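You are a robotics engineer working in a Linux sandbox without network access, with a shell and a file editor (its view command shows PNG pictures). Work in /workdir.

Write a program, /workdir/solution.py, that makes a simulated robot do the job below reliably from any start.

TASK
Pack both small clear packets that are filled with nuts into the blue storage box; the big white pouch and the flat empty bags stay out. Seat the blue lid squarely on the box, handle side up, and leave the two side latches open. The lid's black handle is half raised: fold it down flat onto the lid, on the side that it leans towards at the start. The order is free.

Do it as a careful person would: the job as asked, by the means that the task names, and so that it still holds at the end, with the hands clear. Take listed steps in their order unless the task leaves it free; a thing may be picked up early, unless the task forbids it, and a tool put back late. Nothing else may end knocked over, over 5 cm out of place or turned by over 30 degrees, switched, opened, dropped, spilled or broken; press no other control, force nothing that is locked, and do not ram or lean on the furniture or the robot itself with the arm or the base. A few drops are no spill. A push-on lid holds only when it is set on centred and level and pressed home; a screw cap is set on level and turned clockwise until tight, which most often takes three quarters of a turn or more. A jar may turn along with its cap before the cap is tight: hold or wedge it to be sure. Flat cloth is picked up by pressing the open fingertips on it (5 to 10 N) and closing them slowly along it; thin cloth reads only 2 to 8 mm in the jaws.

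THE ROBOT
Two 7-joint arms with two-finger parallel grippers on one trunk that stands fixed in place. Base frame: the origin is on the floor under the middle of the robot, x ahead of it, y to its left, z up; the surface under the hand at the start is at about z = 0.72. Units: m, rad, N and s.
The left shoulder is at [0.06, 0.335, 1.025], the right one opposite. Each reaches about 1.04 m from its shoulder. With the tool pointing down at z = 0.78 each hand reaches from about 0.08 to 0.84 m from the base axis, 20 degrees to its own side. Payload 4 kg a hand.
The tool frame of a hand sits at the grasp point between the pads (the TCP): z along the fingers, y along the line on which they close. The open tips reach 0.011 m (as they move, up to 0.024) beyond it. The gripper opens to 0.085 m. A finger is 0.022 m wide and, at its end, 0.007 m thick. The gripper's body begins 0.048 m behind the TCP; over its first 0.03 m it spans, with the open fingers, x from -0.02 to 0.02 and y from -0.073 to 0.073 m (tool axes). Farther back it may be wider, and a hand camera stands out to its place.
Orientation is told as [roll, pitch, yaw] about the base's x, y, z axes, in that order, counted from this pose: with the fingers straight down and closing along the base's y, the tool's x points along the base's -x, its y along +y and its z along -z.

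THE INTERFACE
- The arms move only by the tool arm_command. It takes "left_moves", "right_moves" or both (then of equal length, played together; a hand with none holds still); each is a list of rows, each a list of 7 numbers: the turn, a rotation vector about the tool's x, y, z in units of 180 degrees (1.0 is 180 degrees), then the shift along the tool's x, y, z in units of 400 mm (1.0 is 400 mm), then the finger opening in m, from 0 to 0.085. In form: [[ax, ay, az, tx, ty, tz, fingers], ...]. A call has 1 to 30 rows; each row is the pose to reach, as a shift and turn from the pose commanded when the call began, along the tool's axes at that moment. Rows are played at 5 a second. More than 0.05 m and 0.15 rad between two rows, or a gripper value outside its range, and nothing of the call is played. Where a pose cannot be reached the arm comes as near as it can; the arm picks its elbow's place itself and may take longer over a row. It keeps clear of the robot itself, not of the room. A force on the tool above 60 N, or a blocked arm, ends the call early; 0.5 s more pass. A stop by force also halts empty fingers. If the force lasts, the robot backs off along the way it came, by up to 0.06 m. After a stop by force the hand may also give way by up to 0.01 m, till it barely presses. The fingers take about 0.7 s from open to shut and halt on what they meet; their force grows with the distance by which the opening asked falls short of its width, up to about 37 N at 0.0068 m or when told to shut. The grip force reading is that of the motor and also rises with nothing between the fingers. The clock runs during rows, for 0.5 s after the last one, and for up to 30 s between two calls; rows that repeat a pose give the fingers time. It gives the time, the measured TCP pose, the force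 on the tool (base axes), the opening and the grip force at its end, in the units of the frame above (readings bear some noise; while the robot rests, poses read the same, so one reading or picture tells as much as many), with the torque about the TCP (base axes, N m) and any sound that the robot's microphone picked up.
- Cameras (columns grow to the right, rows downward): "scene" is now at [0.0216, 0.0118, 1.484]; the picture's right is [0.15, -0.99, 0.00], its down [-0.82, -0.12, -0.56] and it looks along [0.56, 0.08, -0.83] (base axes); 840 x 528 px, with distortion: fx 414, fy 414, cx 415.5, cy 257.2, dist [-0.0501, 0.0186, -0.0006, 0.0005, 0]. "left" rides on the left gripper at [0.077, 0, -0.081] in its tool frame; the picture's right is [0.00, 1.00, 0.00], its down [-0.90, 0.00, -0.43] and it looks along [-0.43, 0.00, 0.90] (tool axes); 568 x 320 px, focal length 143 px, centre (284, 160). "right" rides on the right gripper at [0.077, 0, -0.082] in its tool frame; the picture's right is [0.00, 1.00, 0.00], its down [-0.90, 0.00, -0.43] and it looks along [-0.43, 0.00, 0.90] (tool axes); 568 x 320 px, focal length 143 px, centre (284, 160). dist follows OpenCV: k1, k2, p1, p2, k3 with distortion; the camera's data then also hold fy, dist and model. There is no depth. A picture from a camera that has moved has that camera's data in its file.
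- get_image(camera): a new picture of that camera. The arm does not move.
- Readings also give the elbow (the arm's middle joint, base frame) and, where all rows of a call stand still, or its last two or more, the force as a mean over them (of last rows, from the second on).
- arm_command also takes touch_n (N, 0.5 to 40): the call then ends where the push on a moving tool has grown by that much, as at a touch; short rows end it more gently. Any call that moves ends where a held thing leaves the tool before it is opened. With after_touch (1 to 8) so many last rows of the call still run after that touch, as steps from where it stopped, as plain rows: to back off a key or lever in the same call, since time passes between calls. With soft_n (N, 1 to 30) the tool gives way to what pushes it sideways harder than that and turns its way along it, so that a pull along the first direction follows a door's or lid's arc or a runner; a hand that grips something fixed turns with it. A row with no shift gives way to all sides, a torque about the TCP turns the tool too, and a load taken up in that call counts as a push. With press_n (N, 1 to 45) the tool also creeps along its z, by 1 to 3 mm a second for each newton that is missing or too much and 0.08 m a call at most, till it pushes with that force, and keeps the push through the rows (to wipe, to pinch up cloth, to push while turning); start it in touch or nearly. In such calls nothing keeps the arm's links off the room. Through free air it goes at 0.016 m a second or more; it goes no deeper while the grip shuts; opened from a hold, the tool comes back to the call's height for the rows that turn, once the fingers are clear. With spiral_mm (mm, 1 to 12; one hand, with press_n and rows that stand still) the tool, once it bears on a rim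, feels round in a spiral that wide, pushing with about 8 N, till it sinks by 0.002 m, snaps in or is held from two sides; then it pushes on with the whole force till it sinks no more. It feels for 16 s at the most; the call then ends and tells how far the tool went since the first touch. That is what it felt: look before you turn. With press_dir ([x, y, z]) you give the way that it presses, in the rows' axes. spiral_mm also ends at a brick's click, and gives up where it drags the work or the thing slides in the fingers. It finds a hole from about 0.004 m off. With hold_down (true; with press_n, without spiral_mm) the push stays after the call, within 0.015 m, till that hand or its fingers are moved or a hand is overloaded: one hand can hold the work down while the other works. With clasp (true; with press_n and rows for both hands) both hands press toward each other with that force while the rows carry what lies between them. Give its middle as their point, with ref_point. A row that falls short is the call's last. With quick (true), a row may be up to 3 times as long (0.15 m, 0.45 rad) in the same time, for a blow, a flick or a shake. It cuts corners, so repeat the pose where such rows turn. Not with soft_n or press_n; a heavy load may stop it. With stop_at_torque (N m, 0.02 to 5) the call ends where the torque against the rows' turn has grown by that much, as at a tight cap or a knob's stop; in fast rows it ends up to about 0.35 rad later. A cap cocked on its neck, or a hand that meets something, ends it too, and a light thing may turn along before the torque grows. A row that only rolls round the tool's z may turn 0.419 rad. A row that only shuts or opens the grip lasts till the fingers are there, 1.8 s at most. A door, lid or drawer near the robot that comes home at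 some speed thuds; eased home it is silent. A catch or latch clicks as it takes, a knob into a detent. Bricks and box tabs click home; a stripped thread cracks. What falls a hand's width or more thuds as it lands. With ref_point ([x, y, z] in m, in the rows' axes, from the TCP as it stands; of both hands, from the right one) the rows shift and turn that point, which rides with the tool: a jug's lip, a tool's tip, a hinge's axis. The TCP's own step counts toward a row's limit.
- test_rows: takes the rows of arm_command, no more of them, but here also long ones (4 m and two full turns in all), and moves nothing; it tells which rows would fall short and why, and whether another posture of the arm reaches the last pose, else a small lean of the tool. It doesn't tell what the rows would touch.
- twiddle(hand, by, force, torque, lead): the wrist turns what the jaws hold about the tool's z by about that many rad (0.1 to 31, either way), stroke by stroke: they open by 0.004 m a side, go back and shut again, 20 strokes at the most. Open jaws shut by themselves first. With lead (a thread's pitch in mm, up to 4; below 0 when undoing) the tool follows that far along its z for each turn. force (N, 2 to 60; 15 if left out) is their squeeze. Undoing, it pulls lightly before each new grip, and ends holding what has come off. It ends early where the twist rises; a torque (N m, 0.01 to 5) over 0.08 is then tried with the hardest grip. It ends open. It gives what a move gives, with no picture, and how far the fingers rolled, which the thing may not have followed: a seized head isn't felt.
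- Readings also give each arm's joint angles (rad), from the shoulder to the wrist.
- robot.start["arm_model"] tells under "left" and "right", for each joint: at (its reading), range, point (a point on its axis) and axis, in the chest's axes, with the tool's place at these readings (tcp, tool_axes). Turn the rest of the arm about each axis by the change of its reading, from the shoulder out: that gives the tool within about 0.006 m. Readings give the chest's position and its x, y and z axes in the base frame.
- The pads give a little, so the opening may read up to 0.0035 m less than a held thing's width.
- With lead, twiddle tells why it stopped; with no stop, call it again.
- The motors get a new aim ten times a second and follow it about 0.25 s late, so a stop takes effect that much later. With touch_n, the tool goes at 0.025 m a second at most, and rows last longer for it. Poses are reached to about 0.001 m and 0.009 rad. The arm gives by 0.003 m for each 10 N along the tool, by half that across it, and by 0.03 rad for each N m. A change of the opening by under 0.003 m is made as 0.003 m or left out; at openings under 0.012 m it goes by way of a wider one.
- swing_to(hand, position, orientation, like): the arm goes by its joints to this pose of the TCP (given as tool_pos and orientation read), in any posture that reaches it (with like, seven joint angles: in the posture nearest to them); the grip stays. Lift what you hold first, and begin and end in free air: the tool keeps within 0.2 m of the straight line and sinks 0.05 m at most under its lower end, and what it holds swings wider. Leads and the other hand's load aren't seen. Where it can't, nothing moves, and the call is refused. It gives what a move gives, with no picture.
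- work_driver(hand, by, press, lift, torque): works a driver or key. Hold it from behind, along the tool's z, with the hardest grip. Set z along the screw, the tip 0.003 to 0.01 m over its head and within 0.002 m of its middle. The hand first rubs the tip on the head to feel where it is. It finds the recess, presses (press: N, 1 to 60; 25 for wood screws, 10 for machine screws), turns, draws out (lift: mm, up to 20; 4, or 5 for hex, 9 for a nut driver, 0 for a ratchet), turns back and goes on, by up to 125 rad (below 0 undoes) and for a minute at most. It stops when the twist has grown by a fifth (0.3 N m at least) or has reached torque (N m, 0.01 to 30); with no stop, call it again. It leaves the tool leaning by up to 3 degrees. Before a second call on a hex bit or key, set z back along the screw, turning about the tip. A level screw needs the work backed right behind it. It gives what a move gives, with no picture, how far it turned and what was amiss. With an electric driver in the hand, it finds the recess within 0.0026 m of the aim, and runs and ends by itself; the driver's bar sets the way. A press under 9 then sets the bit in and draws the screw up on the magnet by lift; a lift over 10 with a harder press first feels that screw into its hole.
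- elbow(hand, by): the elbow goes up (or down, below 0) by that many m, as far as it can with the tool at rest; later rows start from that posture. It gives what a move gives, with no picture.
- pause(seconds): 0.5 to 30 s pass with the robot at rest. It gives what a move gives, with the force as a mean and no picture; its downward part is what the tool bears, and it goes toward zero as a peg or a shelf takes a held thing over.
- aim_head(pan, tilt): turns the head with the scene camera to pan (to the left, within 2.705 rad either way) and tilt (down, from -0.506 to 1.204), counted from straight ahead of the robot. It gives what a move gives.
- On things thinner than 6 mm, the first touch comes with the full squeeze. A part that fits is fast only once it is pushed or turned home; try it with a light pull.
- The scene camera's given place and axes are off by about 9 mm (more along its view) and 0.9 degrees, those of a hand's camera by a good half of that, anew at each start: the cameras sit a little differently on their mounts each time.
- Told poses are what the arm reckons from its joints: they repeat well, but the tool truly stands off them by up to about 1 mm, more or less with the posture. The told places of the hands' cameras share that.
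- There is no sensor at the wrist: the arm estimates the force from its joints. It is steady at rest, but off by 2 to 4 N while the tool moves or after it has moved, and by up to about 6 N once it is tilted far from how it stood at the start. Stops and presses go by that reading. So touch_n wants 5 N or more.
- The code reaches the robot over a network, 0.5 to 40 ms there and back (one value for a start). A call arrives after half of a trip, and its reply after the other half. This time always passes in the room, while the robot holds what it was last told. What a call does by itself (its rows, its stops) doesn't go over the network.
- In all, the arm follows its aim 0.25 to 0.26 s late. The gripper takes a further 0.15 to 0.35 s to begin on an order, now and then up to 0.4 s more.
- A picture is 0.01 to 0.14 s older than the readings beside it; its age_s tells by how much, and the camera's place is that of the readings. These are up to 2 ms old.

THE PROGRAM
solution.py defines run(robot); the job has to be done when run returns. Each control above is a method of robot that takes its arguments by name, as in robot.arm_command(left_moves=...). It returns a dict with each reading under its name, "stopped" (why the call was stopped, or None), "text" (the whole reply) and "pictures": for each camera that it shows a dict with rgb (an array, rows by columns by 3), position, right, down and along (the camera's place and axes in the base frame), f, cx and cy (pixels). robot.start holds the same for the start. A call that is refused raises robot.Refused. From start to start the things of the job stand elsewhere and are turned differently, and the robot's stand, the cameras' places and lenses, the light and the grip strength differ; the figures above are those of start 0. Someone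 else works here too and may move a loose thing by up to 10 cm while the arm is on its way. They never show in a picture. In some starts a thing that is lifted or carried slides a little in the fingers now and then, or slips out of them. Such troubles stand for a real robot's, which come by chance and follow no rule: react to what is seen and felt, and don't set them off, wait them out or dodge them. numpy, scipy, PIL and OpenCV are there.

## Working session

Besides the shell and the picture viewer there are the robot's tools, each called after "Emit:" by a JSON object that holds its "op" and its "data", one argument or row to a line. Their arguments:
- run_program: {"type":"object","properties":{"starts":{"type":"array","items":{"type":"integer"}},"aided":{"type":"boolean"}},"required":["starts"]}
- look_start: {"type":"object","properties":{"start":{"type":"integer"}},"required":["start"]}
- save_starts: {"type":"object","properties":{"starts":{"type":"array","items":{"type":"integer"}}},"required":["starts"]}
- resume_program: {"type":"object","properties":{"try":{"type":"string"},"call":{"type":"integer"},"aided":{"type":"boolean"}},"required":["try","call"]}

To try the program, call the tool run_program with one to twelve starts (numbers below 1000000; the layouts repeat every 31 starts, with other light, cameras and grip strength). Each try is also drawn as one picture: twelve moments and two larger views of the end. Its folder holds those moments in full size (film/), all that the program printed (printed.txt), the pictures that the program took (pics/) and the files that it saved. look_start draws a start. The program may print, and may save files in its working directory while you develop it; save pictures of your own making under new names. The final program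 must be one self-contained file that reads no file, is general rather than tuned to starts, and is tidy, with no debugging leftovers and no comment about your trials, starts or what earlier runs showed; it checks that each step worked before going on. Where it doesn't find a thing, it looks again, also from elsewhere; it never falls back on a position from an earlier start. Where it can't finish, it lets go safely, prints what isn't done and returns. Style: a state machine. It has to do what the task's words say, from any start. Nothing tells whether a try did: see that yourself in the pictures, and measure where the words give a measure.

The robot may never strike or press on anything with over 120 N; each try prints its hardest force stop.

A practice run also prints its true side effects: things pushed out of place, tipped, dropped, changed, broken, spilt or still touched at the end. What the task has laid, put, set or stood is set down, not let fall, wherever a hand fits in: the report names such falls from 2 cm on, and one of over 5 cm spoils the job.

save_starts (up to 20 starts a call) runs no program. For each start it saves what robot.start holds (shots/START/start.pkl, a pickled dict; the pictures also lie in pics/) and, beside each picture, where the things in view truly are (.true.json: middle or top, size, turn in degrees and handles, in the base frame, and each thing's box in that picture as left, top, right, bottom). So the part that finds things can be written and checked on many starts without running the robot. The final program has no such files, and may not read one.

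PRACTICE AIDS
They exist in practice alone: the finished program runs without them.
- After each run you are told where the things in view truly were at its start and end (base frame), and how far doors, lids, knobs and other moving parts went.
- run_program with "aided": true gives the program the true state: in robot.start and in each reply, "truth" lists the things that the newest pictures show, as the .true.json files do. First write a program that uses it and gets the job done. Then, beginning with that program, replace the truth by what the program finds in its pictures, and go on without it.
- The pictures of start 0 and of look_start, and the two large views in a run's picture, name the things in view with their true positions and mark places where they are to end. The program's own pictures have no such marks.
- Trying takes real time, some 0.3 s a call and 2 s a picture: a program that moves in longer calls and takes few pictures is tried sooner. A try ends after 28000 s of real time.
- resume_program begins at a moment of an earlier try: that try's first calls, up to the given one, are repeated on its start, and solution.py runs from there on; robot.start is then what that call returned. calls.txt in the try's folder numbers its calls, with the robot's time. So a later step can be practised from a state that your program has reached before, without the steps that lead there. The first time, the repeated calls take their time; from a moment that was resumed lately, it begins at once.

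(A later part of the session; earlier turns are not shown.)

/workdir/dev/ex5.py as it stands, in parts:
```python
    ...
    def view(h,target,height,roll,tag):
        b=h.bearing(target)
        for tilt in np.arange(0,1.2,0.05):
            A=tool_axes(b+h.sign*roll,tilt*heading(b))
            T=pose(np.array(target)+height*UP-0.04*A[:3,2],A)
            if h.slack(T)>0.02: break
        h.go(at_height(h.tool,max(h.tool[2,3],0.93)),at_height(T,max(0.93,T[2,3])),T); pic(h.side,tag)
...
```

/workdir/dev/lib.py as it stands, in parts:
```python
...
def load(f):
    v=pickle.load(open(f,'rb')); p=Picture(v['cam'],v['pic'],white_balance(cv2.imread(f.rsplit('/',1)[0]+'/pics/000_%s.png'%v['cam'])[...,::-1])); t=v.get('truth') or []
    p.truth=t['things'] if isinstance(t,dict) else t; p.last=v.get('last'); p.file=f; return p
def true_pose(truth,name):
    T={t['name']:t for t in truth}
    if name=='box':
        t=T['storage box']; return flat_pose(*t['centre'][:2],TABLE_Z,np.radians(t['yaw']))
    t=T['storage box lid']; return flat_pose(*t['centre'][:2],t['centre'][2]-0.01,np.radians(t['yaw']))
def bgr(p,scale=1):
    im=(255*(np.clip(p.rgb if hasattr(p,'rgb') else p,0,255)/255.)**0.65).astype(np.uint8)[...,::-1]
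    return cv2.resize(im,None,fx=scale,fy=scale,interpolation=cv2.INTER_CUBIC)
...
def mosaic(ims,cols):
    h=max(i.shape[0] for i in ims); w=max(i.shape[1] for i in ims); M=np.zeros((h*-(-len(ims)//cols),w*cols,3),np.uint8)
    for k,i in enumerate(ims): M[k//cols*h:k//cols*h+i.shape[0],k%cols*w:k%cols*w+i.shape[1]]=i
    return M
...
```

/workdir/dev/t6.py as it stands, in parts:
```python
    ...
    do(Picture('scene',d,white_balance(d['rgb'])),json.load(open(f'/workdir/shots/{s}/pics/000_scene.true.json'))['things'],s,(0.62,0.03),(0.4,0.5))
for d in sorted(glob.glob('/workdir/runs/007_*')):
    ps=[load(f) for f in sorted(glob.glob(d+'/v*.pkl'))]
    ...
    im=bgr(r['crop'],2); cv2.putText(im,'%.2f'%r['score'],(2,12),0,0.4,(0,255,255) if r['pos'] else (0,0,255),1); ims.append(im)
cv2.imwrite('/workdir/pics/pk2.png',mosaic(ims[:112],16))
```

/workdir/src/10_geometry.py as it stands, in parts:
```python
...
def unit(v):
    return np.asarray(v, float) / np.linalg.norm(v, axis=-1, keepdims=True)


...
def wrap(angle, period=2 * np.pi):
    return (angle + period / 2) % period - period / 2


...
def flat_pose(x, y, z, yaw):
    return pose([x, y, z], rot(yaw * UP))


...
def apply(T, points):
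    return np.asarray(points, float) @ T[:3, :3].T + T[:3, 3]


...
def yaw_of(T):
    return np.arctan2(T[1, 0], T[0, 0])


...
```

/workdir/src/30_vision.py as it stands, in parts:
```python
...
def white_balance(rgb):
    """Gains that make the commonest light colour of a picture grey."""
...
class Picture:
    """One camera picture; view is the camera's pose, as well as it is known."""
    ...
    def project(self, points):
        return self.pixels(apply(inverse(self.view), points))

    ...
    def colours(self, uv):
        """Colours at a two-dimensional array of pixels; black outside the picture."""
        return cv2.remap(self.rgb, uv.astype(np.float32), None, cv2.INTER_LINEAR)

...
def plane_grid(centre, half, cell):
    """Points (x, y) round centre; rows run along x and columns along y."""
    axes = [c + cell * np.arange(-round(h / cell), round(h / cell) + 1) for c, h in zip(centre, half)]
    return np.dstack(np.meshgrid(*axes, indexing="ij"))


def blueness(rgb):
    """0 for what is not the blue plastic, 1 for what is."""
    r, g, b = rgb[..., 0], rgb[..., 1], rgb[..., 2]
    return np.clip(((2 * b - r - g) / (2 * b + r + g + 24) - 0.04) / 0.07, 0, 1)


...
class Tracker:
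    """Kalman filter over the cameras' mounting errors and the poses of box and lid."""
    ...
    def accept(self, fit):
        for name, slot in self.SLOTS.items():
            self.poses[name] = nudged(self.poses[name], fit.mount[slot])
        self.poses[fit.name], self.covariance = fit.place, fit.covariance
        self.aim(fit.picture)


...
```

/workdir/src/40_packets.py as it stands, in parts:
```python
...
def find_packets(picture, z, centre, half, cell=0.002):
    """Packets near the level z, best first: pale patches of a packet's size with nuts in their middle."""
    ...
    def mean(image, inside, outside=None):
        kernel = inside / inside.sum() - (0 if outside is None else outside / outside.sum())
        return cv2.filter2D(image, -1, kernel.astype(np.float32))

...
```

View /workdir/pics/m.png

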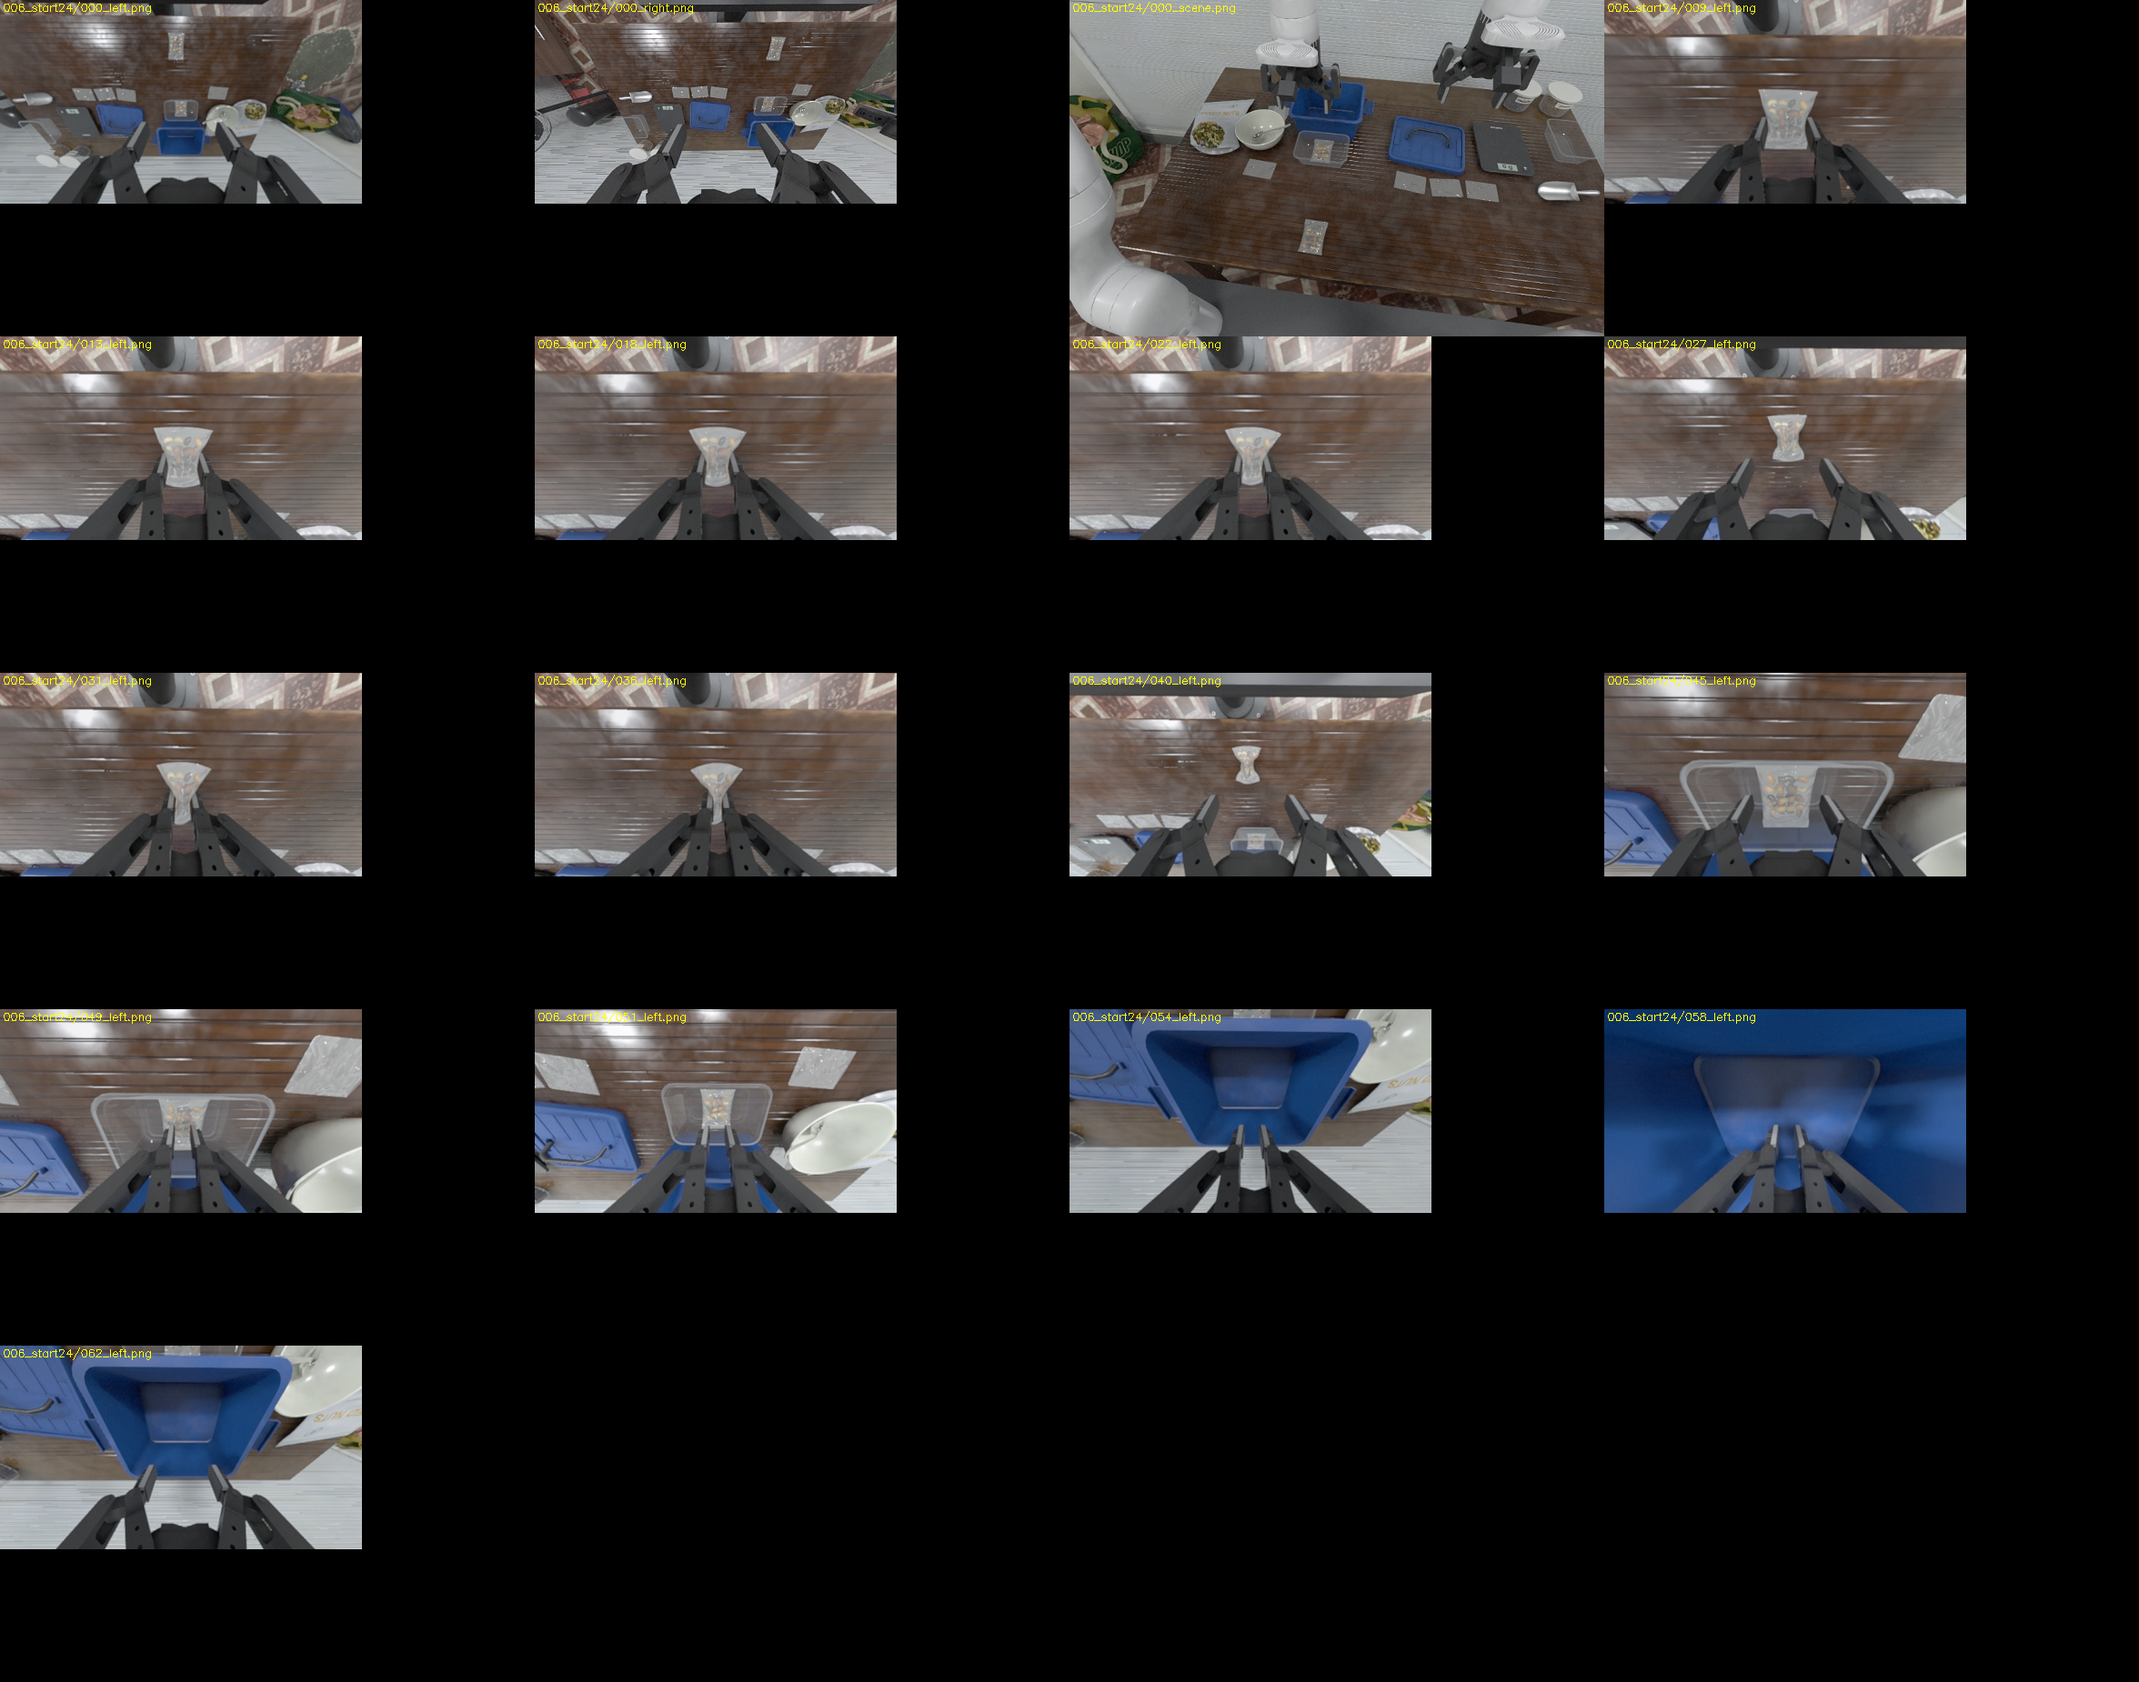

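```bash
cd /workdir/dev && cat >> lib.py <<'E'
import json
def loadpng(f):
    d=json.load(open(f[:-4]+'.json')); d['rgb']=cv2.imread(f)[...,::-1]; cam=f[:-4].rsplit('_',1)[1]
    p=Picture(cam,d,white_balance(cv2.imread(f.rsplit('/',1)[0]+'/000_%s.png'%cam)[...,::-1])); p.file=f; return p
E
cat ../runs/006_start24/pics/027_left.json; cat > t9.py <<'E'
from lib import *
ims=[]
for f,c,h in [('006_start24/pics/027_left',(0.315,0.118),(0.1,0.1)),('006_start24/pics/040_left',(0.315,0.118),(0.1,0.1))]+[('005_start24/pics/%s'%n,(0.62,0.03),(0.4,0.5)) for n in ('035_scene','037_scene')]+[('../shots/%d/pics/000_scene'%s,(0.62,0.03),(0.4,0.5)) for s in (0,3,7,12,15,20)]:
    p=loadpng('/workdir/runs/'+f+'.png')
    for k in find_packets(p,0.737,c,h):
        print(f,k.place[:2,3],np.degrees(yaw_of(k.place)).round(),round(k.score,2))
        g=plane_grid((0,0),(0.07,0.05),0.002)
        crop=p.colours(p.project(apply(k.place,np.dstack([g,np.zeros(g.shape[:2])]))))
        im=bgr(crop,2); cv2.putText(im,'%.2f'%k.score,(2,12),0,0.4,(0,255,255),1); ims.append(im)
cv2.imwrite('/workdir/pics/pk2.png',mosaic(ims,12))
E
python t9.py
```

```text
{"position": [0.2372, 0.1177, 0.8863], "right": [0.0037, 1.0, 0.0046], "down": [0.9022, -0.0053, 0.4313], "along": [0.4313, 0.0025, -0.9022], "f": 142.6, "cx": 284.0, "cy": 160.0, "age_s": 0.034}006_start24/pics/027_left [0.313 0.122] 0.0 0.83
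006_start24/pics/027_left [0.215 0.018] 150.0 0.17
006_start24/pics/027_left [0.215 0.168] 68.0 0.05
006_start24/pics/040_left [0.315 0.11 ] 0.0 0.86
005_start24/pics/035_scene [0.318 0.11 ] 0.0 0.97
005_start24/pics/035_scene [0.604 0.134] 7.0 0.79
005_start24/pics/035_scene [0.772 0.48 ] 150.0 0.32
005_start24/pics/035_scene [1.004 0.092] 97.0 0.1
005_start24/pics/037_scene [0.318 0.11 ] 0.0 0.98
005_start24/pics/037_scene [0.606 0.132] 0.0 0.88
005_start24/pics/037_scene [0.772 0.48 ] 150.0 0.32
005_start24/pics/037_scene [1.006 0.06 ] 90.0 0.1
../shots/0/pics/000_scene [0.388 0.14 ] 90.0 0.99
../shots/0/pics/000_scene [0.604 0.154] 0.0 0.81
../shots/0/pics/000_scene [0.744 0.506] 158.0 0.36
../shots/0/pics/000_scene [1.014 0.006] 135.0 0.1
../shots/3/pics/000_scene [0.318 0.158] 165.0 0.97
../shots/3/pics/000_scene [0.652 0.144] 0.0 0.86
../shots/3/pics/000_scene [0.806 0.484] 172.0 0.49
../shots/3/pics/000_scene [0.65 0.37] 105.0 0.1
../shots/7/pics/000_scene [ 0.276 -0.138] 15.0 0.97
../shots/7/pics/000_scene [0.588 0.09 ] 0.0 0.91
../shots/7/pics/000_scene [0.738 0.424] 150.0 0.39
../shots/7/pics/000_scene [0.69  0.518] 97.0 0.27
../shots/12/pics/000_scene [ 0.328 -0.06 ] 90.0 0.91
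../shots/12/pics/000_scene [0.612 0.09 ] 0.0 0.85
../shots/12/pics/000_scene [0.78  0.436] 150.0 0.38
../shots/12/pics/000_scene [1.012 0.478] 7.0 0.3
../shots/15/pics/000_scene [0.422 0.24 ] 45.0 0.97
../shots/15/pics/000_scene [0.632 0.114] 0.0 0.72
../shots/15/pics/000_scene [0.774 0.474] 150.0 0.33
../shots/20/pics/000_scene [0.264 0.236] 0.0 0.98
../shots/20/pics/000_scene [0.594 0.09 ] 0.0 0.87
../shots/20/pics/000_scene [0.752 0.43 ] 150.0 0.35
../shots/20/pics/000_scene [0.74 0.51] 172.0 0.24
```

View /workdir/pics/pk2.png

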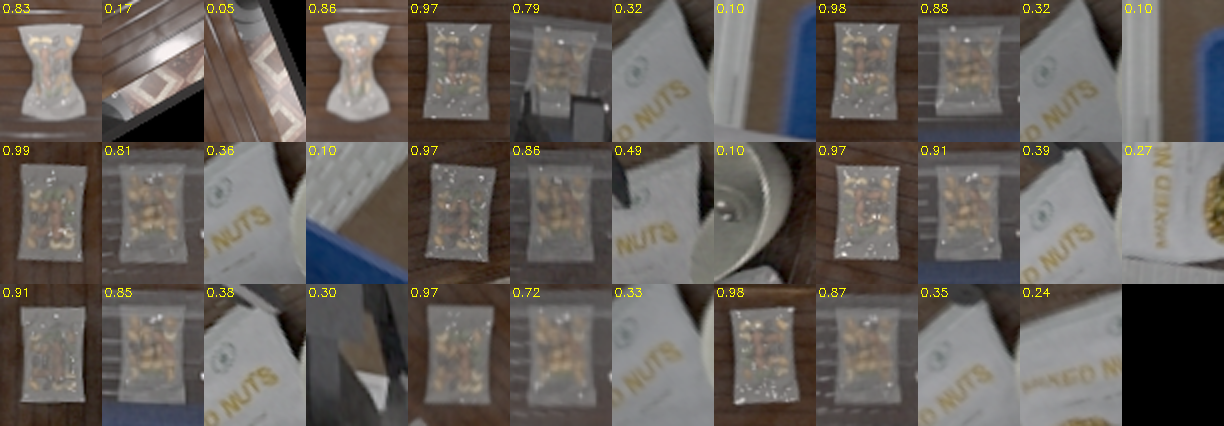

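```bash
cd /workdir && python -c "import scipy,cv2,numpy;print(scipy.__version__,cv2.__version__,numpy.__version__)" && cat > src/35_handle.py <<'E'
HANDLE_RADIUS = 0.037      # from the hinge, which runs along the lid's x, to the bar
BAR_RADIUS = 0.0055


def handle_point(angle, x=0.0, radius=HANDLE_RADIUS):
    """A point of the handle in the lid's frame; at angle 0 the handle lies flat towards +y."""
    return np.stack(np.broadcast_arrays(x, radius * np.cos(angle), LID_HEIGHT + radius * np.sin(angle)), -1)


def handle_angle(pictures, lid):
    """The angle at which the handle best covers what is dark on the lid, and how well it does."""
    x = np.linspace(-0.06, 0.06, 41)
    angles = np.radians(np.arange(-6.0, 187.0))
    line = apply(lid, handle_point(angles[:, None], x, np.interp(np.abs(x), [0.047, 0.066], [HANDLE_RADIUS, 0.012])))
    score = np.zeros(len(angles))
    for picture in pictures:
        across = unit(np.cross(np.gradient(line, axis=1), line - picture.view[:3, 3]))
        for offset, weight in ((0, 0.5), (0.004, 0.25), (0.008, -0.125), (0.011, -0.125)):
            for side in (-1, 1):
                colours = picture.colours(picture.project(line + side * offset * across))
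                score += weight * (1 - blueness(colours)).mean(1) / (1.5 * len(pictures))
    best = np.argmax(ndimage.gaussian_filter1d(score, 2.0))
    return angles[best], score[best]


E
cd dev && sed -n 1,60p t4.py; ls ../runs/007_start1
```

```text
1.16.1 4.12.0 2.3.5
from lib import *
import lib
from scipy.optimize import least_squares
from scipy.sparse import lil_matrix
names='bx by br lip fx fy fr lx ly lr tx ty tr sh lh bias'.split()
d0=np.array([*BOX_RIM,0.007,*BOX_FOOT,*LID_RIM,*LID_TOP,0.004,0.02,0.0])
def shapes(d):
    return {'box':Shape([(*d[0:3],0.12),(*d[0:3],0.12-d[3])],[(*d[4:7],0.)]),'lid':Shape([(*d[10:13],d[14]),(*d[7:10],d[14]-d[13]),(*d[7:10],0.)])}
SP={'box':[.03,.03,.001,.002,.002,.2],'lid':[.03,.03,.002,.012,.012,.2]}
runs=[]
for d in sorted(glob.glob('/workdir/runs/007_*')):
    ps=[load(f) for f in sorted(glob.glob(d+'/v*.pkl'))]; tr=Tracker()
    G={n:true_pose(ps[0].truth,n) for n in ('box','lid')}; sh=shapes(d0)
    for n in G: tr.accept(tr.fit(ps[0],n,sh[n],G[n],[.001,.001,.001,.002,.002,.01] if n=='box' else [.001,.001,.001,.01,.01,.01],reach=0.04))
    use=[(ps[0],'box'),(ps[0],'lid')]
    for p in ps[1:-1]:
        n=p.file.split('_')[-1][:-4]
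        if n!='packet': tr.accept(tr.fit(p,n,sh[n],reach=0.025)); use.append((p,n))
    obs=[]
    for p,n in use:
        tr.aim(p); T=tr.poses[n]; own,nr=sh[n].silhouette((inverse(T)@p.view)[:3,3]); uv=p.project(apply(T,own))
        al=p.project(apply(T,own+0.001*np.cross(UP,nr)))-uv; out=unit(al[:,::-1]*[-1,1]+1e-9)
        off=blue_edges(p,uv,out,3); ok=np.isfinite(off); obs.append((p,n,ok,(uv+off[:,None]*out)[ok],out[ok]))
    runs.append((tr,G,obs))
def res(x,split=False):
    sh=shapes(x[:16]); R=[]; 
    for k,(tr,G,obs) in enumerate(runs):
        s=x[16+30*k:46+30*k]; P={n:nudged(tr.poses[n],s[sl]) for n,sl in Tracker.SLOTS.items()}
        for p,n,ok,uv,out in obs:
            p.view=p.told@P[p.camera]; own,_=sh[n].silhouette((inverse(P[n])@p.view)[:3,3])
            r=np.sum((p.project(apply(P[n],own[ok]))-uv)*out,-1)+x[15]*100
            R.append(np.arctan(r/0.5)*0.5/0.7)
            if split: print(p.camera,n,len(r),'rms %.2f'%np.sqrt(np.mean(np.clip(r,-1,1)**2)),end='; ')
        for n in G:
            R.append((P[n][:3,3]-G[n][:3,3])/[0.0006,0.0006,0.0004]); R.append([wrap(yaw_of(P[n])-yaw_of(G[n]),np.pi)/0.006]); R.append(P[n][:2,2]/(0.001 if n=='box' else 0.006))
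        for c in ('left','right','scene'): R.append(P[c][:3,3]/0.006); R.append(rotvec(P[c][:3,:3])/0.008)
        if split: print('\n ',[ (1000*P[c][:3,3]).round(1).tolist()+np.degrees(rotvec(P[c][:3,:3])).round(2).tolist() for c in ('left','right','scene')])
    R.append((x[:16]-d0)/np.where(np.isin(np.arange(16),[0,1,7,8]),0.00002,0.005))
    return np.concatenate(R)
x=np.r_[d0,np.zeros(30*len(runs))]
r=least_squares(res,x,x_scale=0.001,max_nfev=8,diff_step=None)
res(r.x,True)
print({n:round(1000*v,1) for n,v in zip(names,r.x)})
sh=shapes(r.x[:16]); ims=[]
for k,i in [(1,0),(2,0),(4,0),(4,4),(2,4),(4,7)]:
    tr,G,obs=runs[k]; s=r.x[16+30*k:46+30*k]; P={n:nudged(tr.poses[n],s[sl]) for n,sl in Tracker.SLOTS.items()}
    p,n,ok,uv,out=obs[i]; p.view=p.told@P[p.camera]; own,_=sh[n].silhouette((inverse(P[n])@p.view)[:3,3]); m=p.project(apply(P[n],own))
    lo=m.min(0)-12; hi=m.max(0)+12; sc=int(560/(hi-lo).max()*2)/2; im=bgr(p,sc)
    e=np.sum((uv-m[ok])*out,-1)
    for a,b in zip(m[ok],m[ok]+out*e[:,None]*6): cv2.line(im,tuple(((a+.5)*sc).astype(int).tolist()),tuple(((b+.5)*sc).astype(int).tolist()),(0,255,255),1)
    lo=np.maximum(lo*sc,0).astype(int); hi=(hi*sc).astype(int); ims.append(im[lo[1]:hi[1],lo[0]:hi[0]])
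cv2.imwrite('/workdir/pics/a.png',mosaic(ims,3))
calls.txt
film
film.png
pics
printed.txt
solution.py
v00_scene_all.pkl
v01_left_packet.pkl
v02_left_packet.pkl
v03_left_box.pkl
v04_left_box.pkl
v05_left_box.pkl
v06_right_lid.pkl
v07_right_lid.pkl
v08_right_lid.pkl
v09_right_box.pkl
v10_scene_arm.pkl
```

```bash
cd /workdir/dev && cat > t10.py <<'E'
from lib import *
SP={'box':[.03,.03,.001,.002,.002,.2],'lid':[.03,.03,.002,.012,.012,.2]}
def orient(T,truth):
    return T if abs(wrap(yaw_of(T)-yaw_of(true_pose(truth,'lid'))))<1.5 else T@flat_pose(0,0,0,np.pi)
for s in range(31):
    p=loadpng(f'/workdir/shots/{s}/pics/000_scene.png'); truth=json.load(open(f'/workdir/shots/{s}/pics/000_scene.true.json'))['things']
    tr=Tracker(); f=tr.fit(p,'lid',LID,true_pose(truth,'lid'),SP['lid'],reach=0.04); tr.accept(f)
    a,sc=handle_angle([p],f.place); print(s,'%.2f: %.0f %.2f'%(f.support,np.degrees(a),sc),end=' | ')
print()
for d in sorted(glob.glob('/workdir/runs/007_*')):
    ps=[load(f) for f in sorted(glob.glob(d+'/v*.pkl'))]; tr=Tracker()
    tr.accept(tr.fit(ps[0],'lid',LID,true_pose(ps[0].truth,'lid'),SP['lid'],reach=0.04))
    for p in ps[6:9]: tr.accept(tr.fit(p,'lid',LID,reach=0.025))
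    use=[tr.aim(p) for p in [ps[0]]+ps[6:9]]
    print(d[-8:],['%.0f %.2f'%(np.degrees(a),sc) for a,sc in [handle_angle([p],tr.poses['lid']) for p in use]+[handle_angle(use,tr.poses['lid'])]])
E
python t10.py
```

```text
0 1.00: 55 0.42 | 1 1.00: 56 0.07 | 2 0.97: 53 0.03 | 3 0.84: 56 0.08 | 4 0.99: 56 0.13 | 5 0.75: -6 0.00 | 6 0.92: 64 0.00 | 7 0.80: 57 0.15 | 8 1.00: 51 0.01 | 9 1.00: 55 0.17 | 10 1.00: 51 0.00 | 11 0.78: 55 0.61 | 12 0.95: 55 0.08 | 13 0.98: 56 0.08 | 14 0.86: 56 0.32 | 15 0.88: 118 0.06 | 16 0.74: 56 0.08 | 17 0.71: 19 0.43 | 18 1.00: 53 0.02 | 19 0.84: 54 0.01 | 20 0.95: 55 0.02 | 21 1.00: 46 0.16 | 22 0.80: 57 0.09 | 23 0.87: 55 0.04 | 24 1.00: 43 0.39 | 25 1.00: 55 0.34 | 26 0.88: 48 0.44 | 27 0.77: 127 0.73 | 28 0.81: 56 0.61 | 29 0.94: 55 0.39 | 30 1.00: 54 0.06 | 
7_start1 ['55 0.02', '53 0.57', '55 0.65', '53 0.56', '54 0.45']
_start13 ['56 0.03', '52 0.59', '55 0.62', '56 0.65', '55 0.46']
_start17 ['56 0.24', '52 0.54', '55 0.60', '54 0.58', '54 0.47']
_start29 ['55 0.28', '55 0.61', '56 0.61', '53 0.59', '55 0.52']
7_start4 ['55 0.19', '51 0.53', '53 0.54', '54 0.58', '54 0.44']
7_start5 ['58 0.00', '55 0.58', '55 0.66', '0 0.49', '54 0.43']
```

```bash
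cd /workdir/dev && cat > t11.py <<'E'
from lib import *
SP={'box':[.03,.03,.001,.002,.002,.2],'lid':[.03,.03,.002,.012,.012,.2]}
ims=[]
def crop(p,T,n=36):
    c=p.project(T[:3,3]+[0,0,0.025]).astype(int); sc=216/(2*n)
    im=bgr(p.rgb[max(c[1]-n,0):c[1]+n,max(c[0]-n,0):c[0]+n],sc); ims.append(im)
for s in range(31):
    p=loadpng(f'/workdir/shots/{s}/pics/000_scene.png'); truth=json.load(open(f'/workdir/shots/{s}/pics/000_scene.true.json'))['things']
    tr=Tracker(); f=tr.fit(p,'lid',LID,true_pose(truth,'lid'),SP['lid'],reach=0.04); tr.accept(f); crop(p,f.place); cv2.putText(ims[-1],str(s),(2,12),0,0.4,(0,255,255),1)
for d in sorted(glob.glob('/workdir/runs/007_*'))[3:]:
    ps=[load(f) for f in sorted(glob.glob(d+'/v*.pkl'))]
    for p in ps[6:9]: crop(p,true_pose(ps[0].truth,'lid'),72)
cv2.imwrite('/workdir/pics/a.png',mosaic(ims,8))
E
python t11.py
```

```text
(no output)
```

View /workdir/pics/a.png

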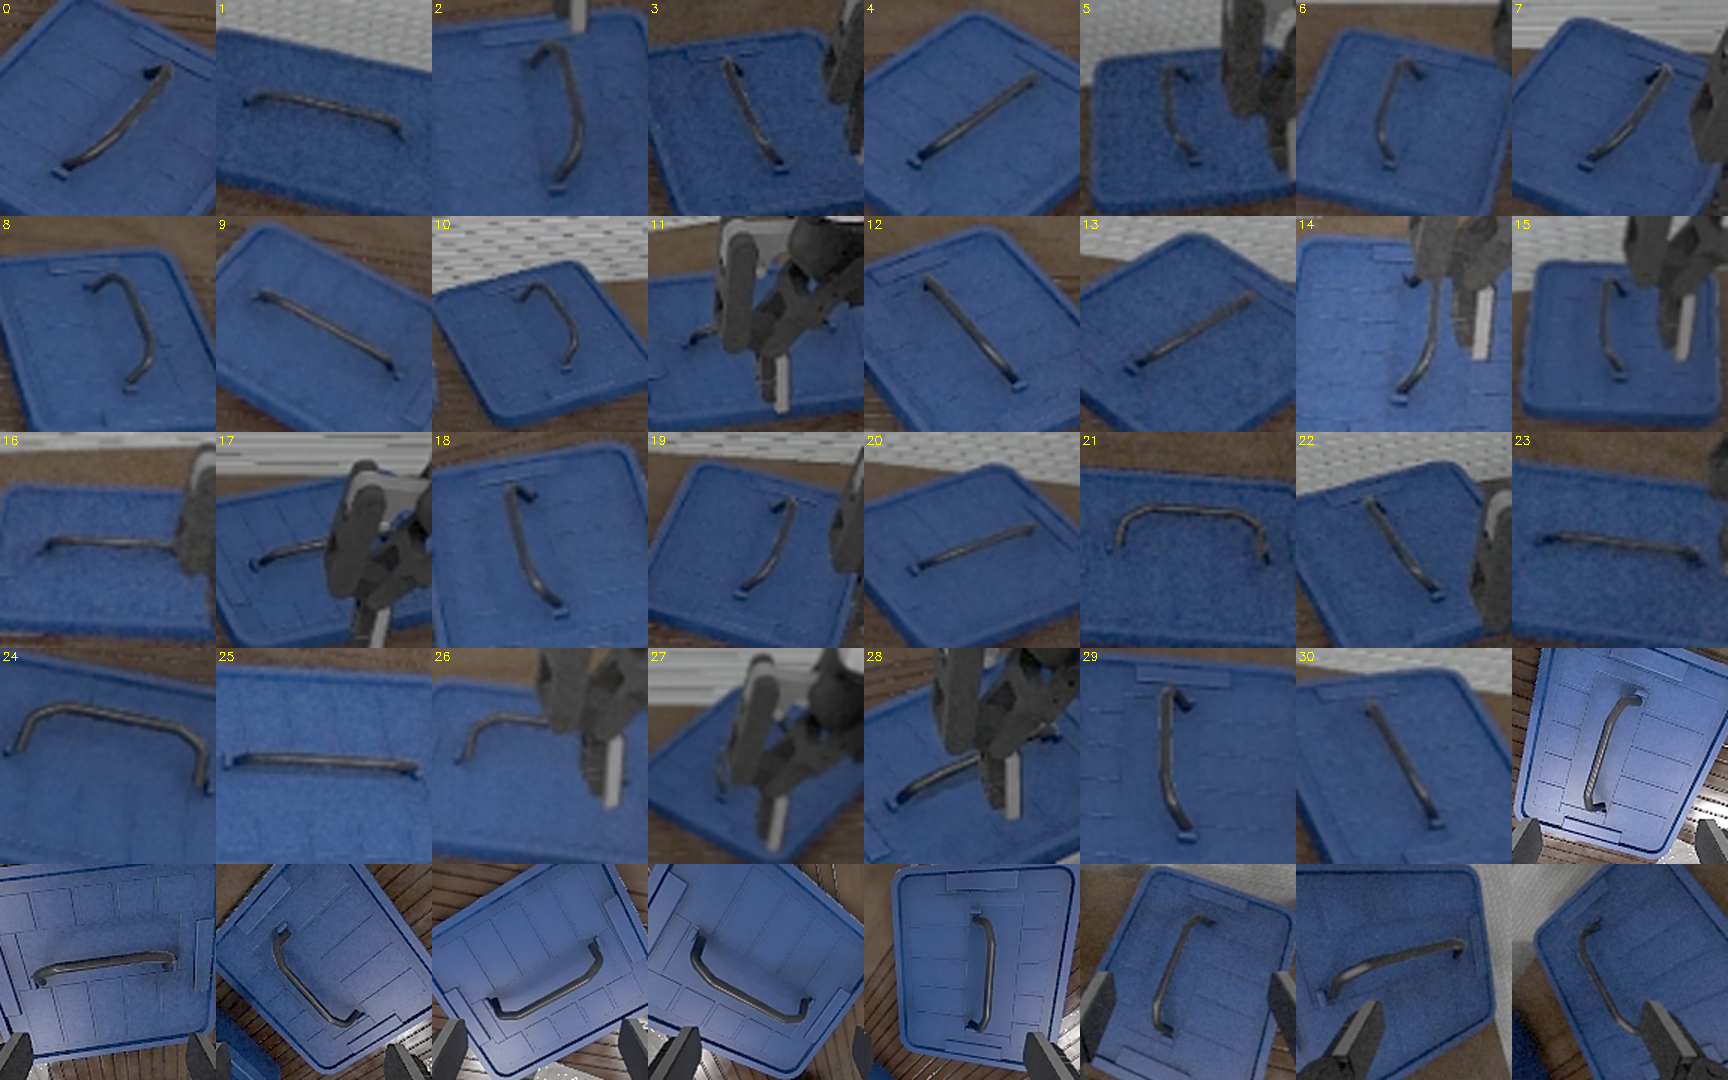

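```bash
cd /workdir && cat > src/35_handle.py <<'E'
HANDLE_RADIUS = 0.037      # from the hinge, which runs along the lid's x, to the bar
BAR_RADIUS = 0.0055


def handle_point(angle, x=0.0, radius=HANDLE_RADIUS):
    """A point of the handle in the lid's frame; at angle 0 the handle lies flat towards +y."""
    return np.stack(np.broadcast_arrays(x, radius * np.cos(angle), LID_HEIGHT + radius * np.sin(angle)), -1)


def handle_angle(pictures, lid):
    """The angle at which the handle best covers a grey line on the blue lid, and how clear that line is."""
    x = np.linspace(-0.062, 0.062, 41)
    angles = np.radians(np.arange(-8.0, 189.0))
    line = apply(lid, handle_point(angles[:, None], x, np.interp(np.abs(x), [0.047, 0.066], [HANDLE_RADIUS, 0.014])))
    score = np.zeros(len(angles))
    for picture in pictures:
        across = unit(np.cross(np.gradient(line, axis=1), line - picture.view[:3, 3]))

        def tint(*offsets):
            rgb = np.mean([picture.colours(picture.project(line + offset * across)) for offset in offsets], axis=0)
            return np.maximum(rgb[..., 2] - rgb[..., 0], 0) / (rgb[..., 2] + rgb[..., 0] + 24)

        flanks = np.minimum(tint(-0.011, -0.008), tint(0.008, 0.011))
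        ridge = np.maximum(flanks - tint(-0.004, -0.002, 0.0, 0.002, 0.004), 0)
        score += ridge.mean(1) / (np.median(flanks) + 0.05) / len(pictures)
    best = np.argmax(ndimage.gaussian_filter1d(score, 2.0))
    return angles[best], score[best]


E
cd dev; python t10.py
```

```text
0 1.00: 55 0.44 | 1 1.00: 56 0.41 | 2 0.97: 54 0.42 | 3 0.84: 55 0.43 | 4 0.99: 56 0.40 | 5 0.75: 59 0.34 | 6 0.92: 56 0.28 | 7 0.80: 57 0.40 | 8 1.00: 55 0.33 | 9 1.00: 56 0.44 | 10 1.00: 56 0.33 | 11 0.78: 55 0.51 | 12 0.95: 55 0.42 | 13 0.98: 56 0.45 | 14 0.86: 56 0.35 | 15 0.88: 57 0.36 | 16 0.74: 55 0.38 | 17 0.71: 55 0.36 | 18 1.00: 55 0.38 | 19 0.84: 55 0.34 | 20 0.95: 55 0.35 | 21 1.00: 60 0.47 | 22 0.80: 56 0.43 | 23 0.87: 54 0.39 | 24 1.00: 57 0.51 | 25 1.00: 55 0.45 | 26 0.88: 64 0.31 | 27 0.77: 72 0.16 | 28 0.81: 53 0.86 | 29 0.94: 55 0.46 | 30 1.00: 54 0.42 | 
7_start1 ['55 0.39', '54 0.53', '56 0.68', '54 0.61', '55 0.55']
_start13 ['56 0.43', '53 0.60', '56 0.67', '57 0.66', '56 0.57']
_start17 ['55 0.44', '53 0.48', '56 0.59', '55 0.59', '55 0.52']
_start29 ['55 0.46', '55 0.46', '56 0.60', '52 0.61', '55 0.52']
7_start4 ['56 0.40', '53 0.38', '57 0.49', '55 0.49', '55 0.44']
7_start5 ['57 0.28', '56 0.62', '55 0.65', '51 0.53', '55 0.51']
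```

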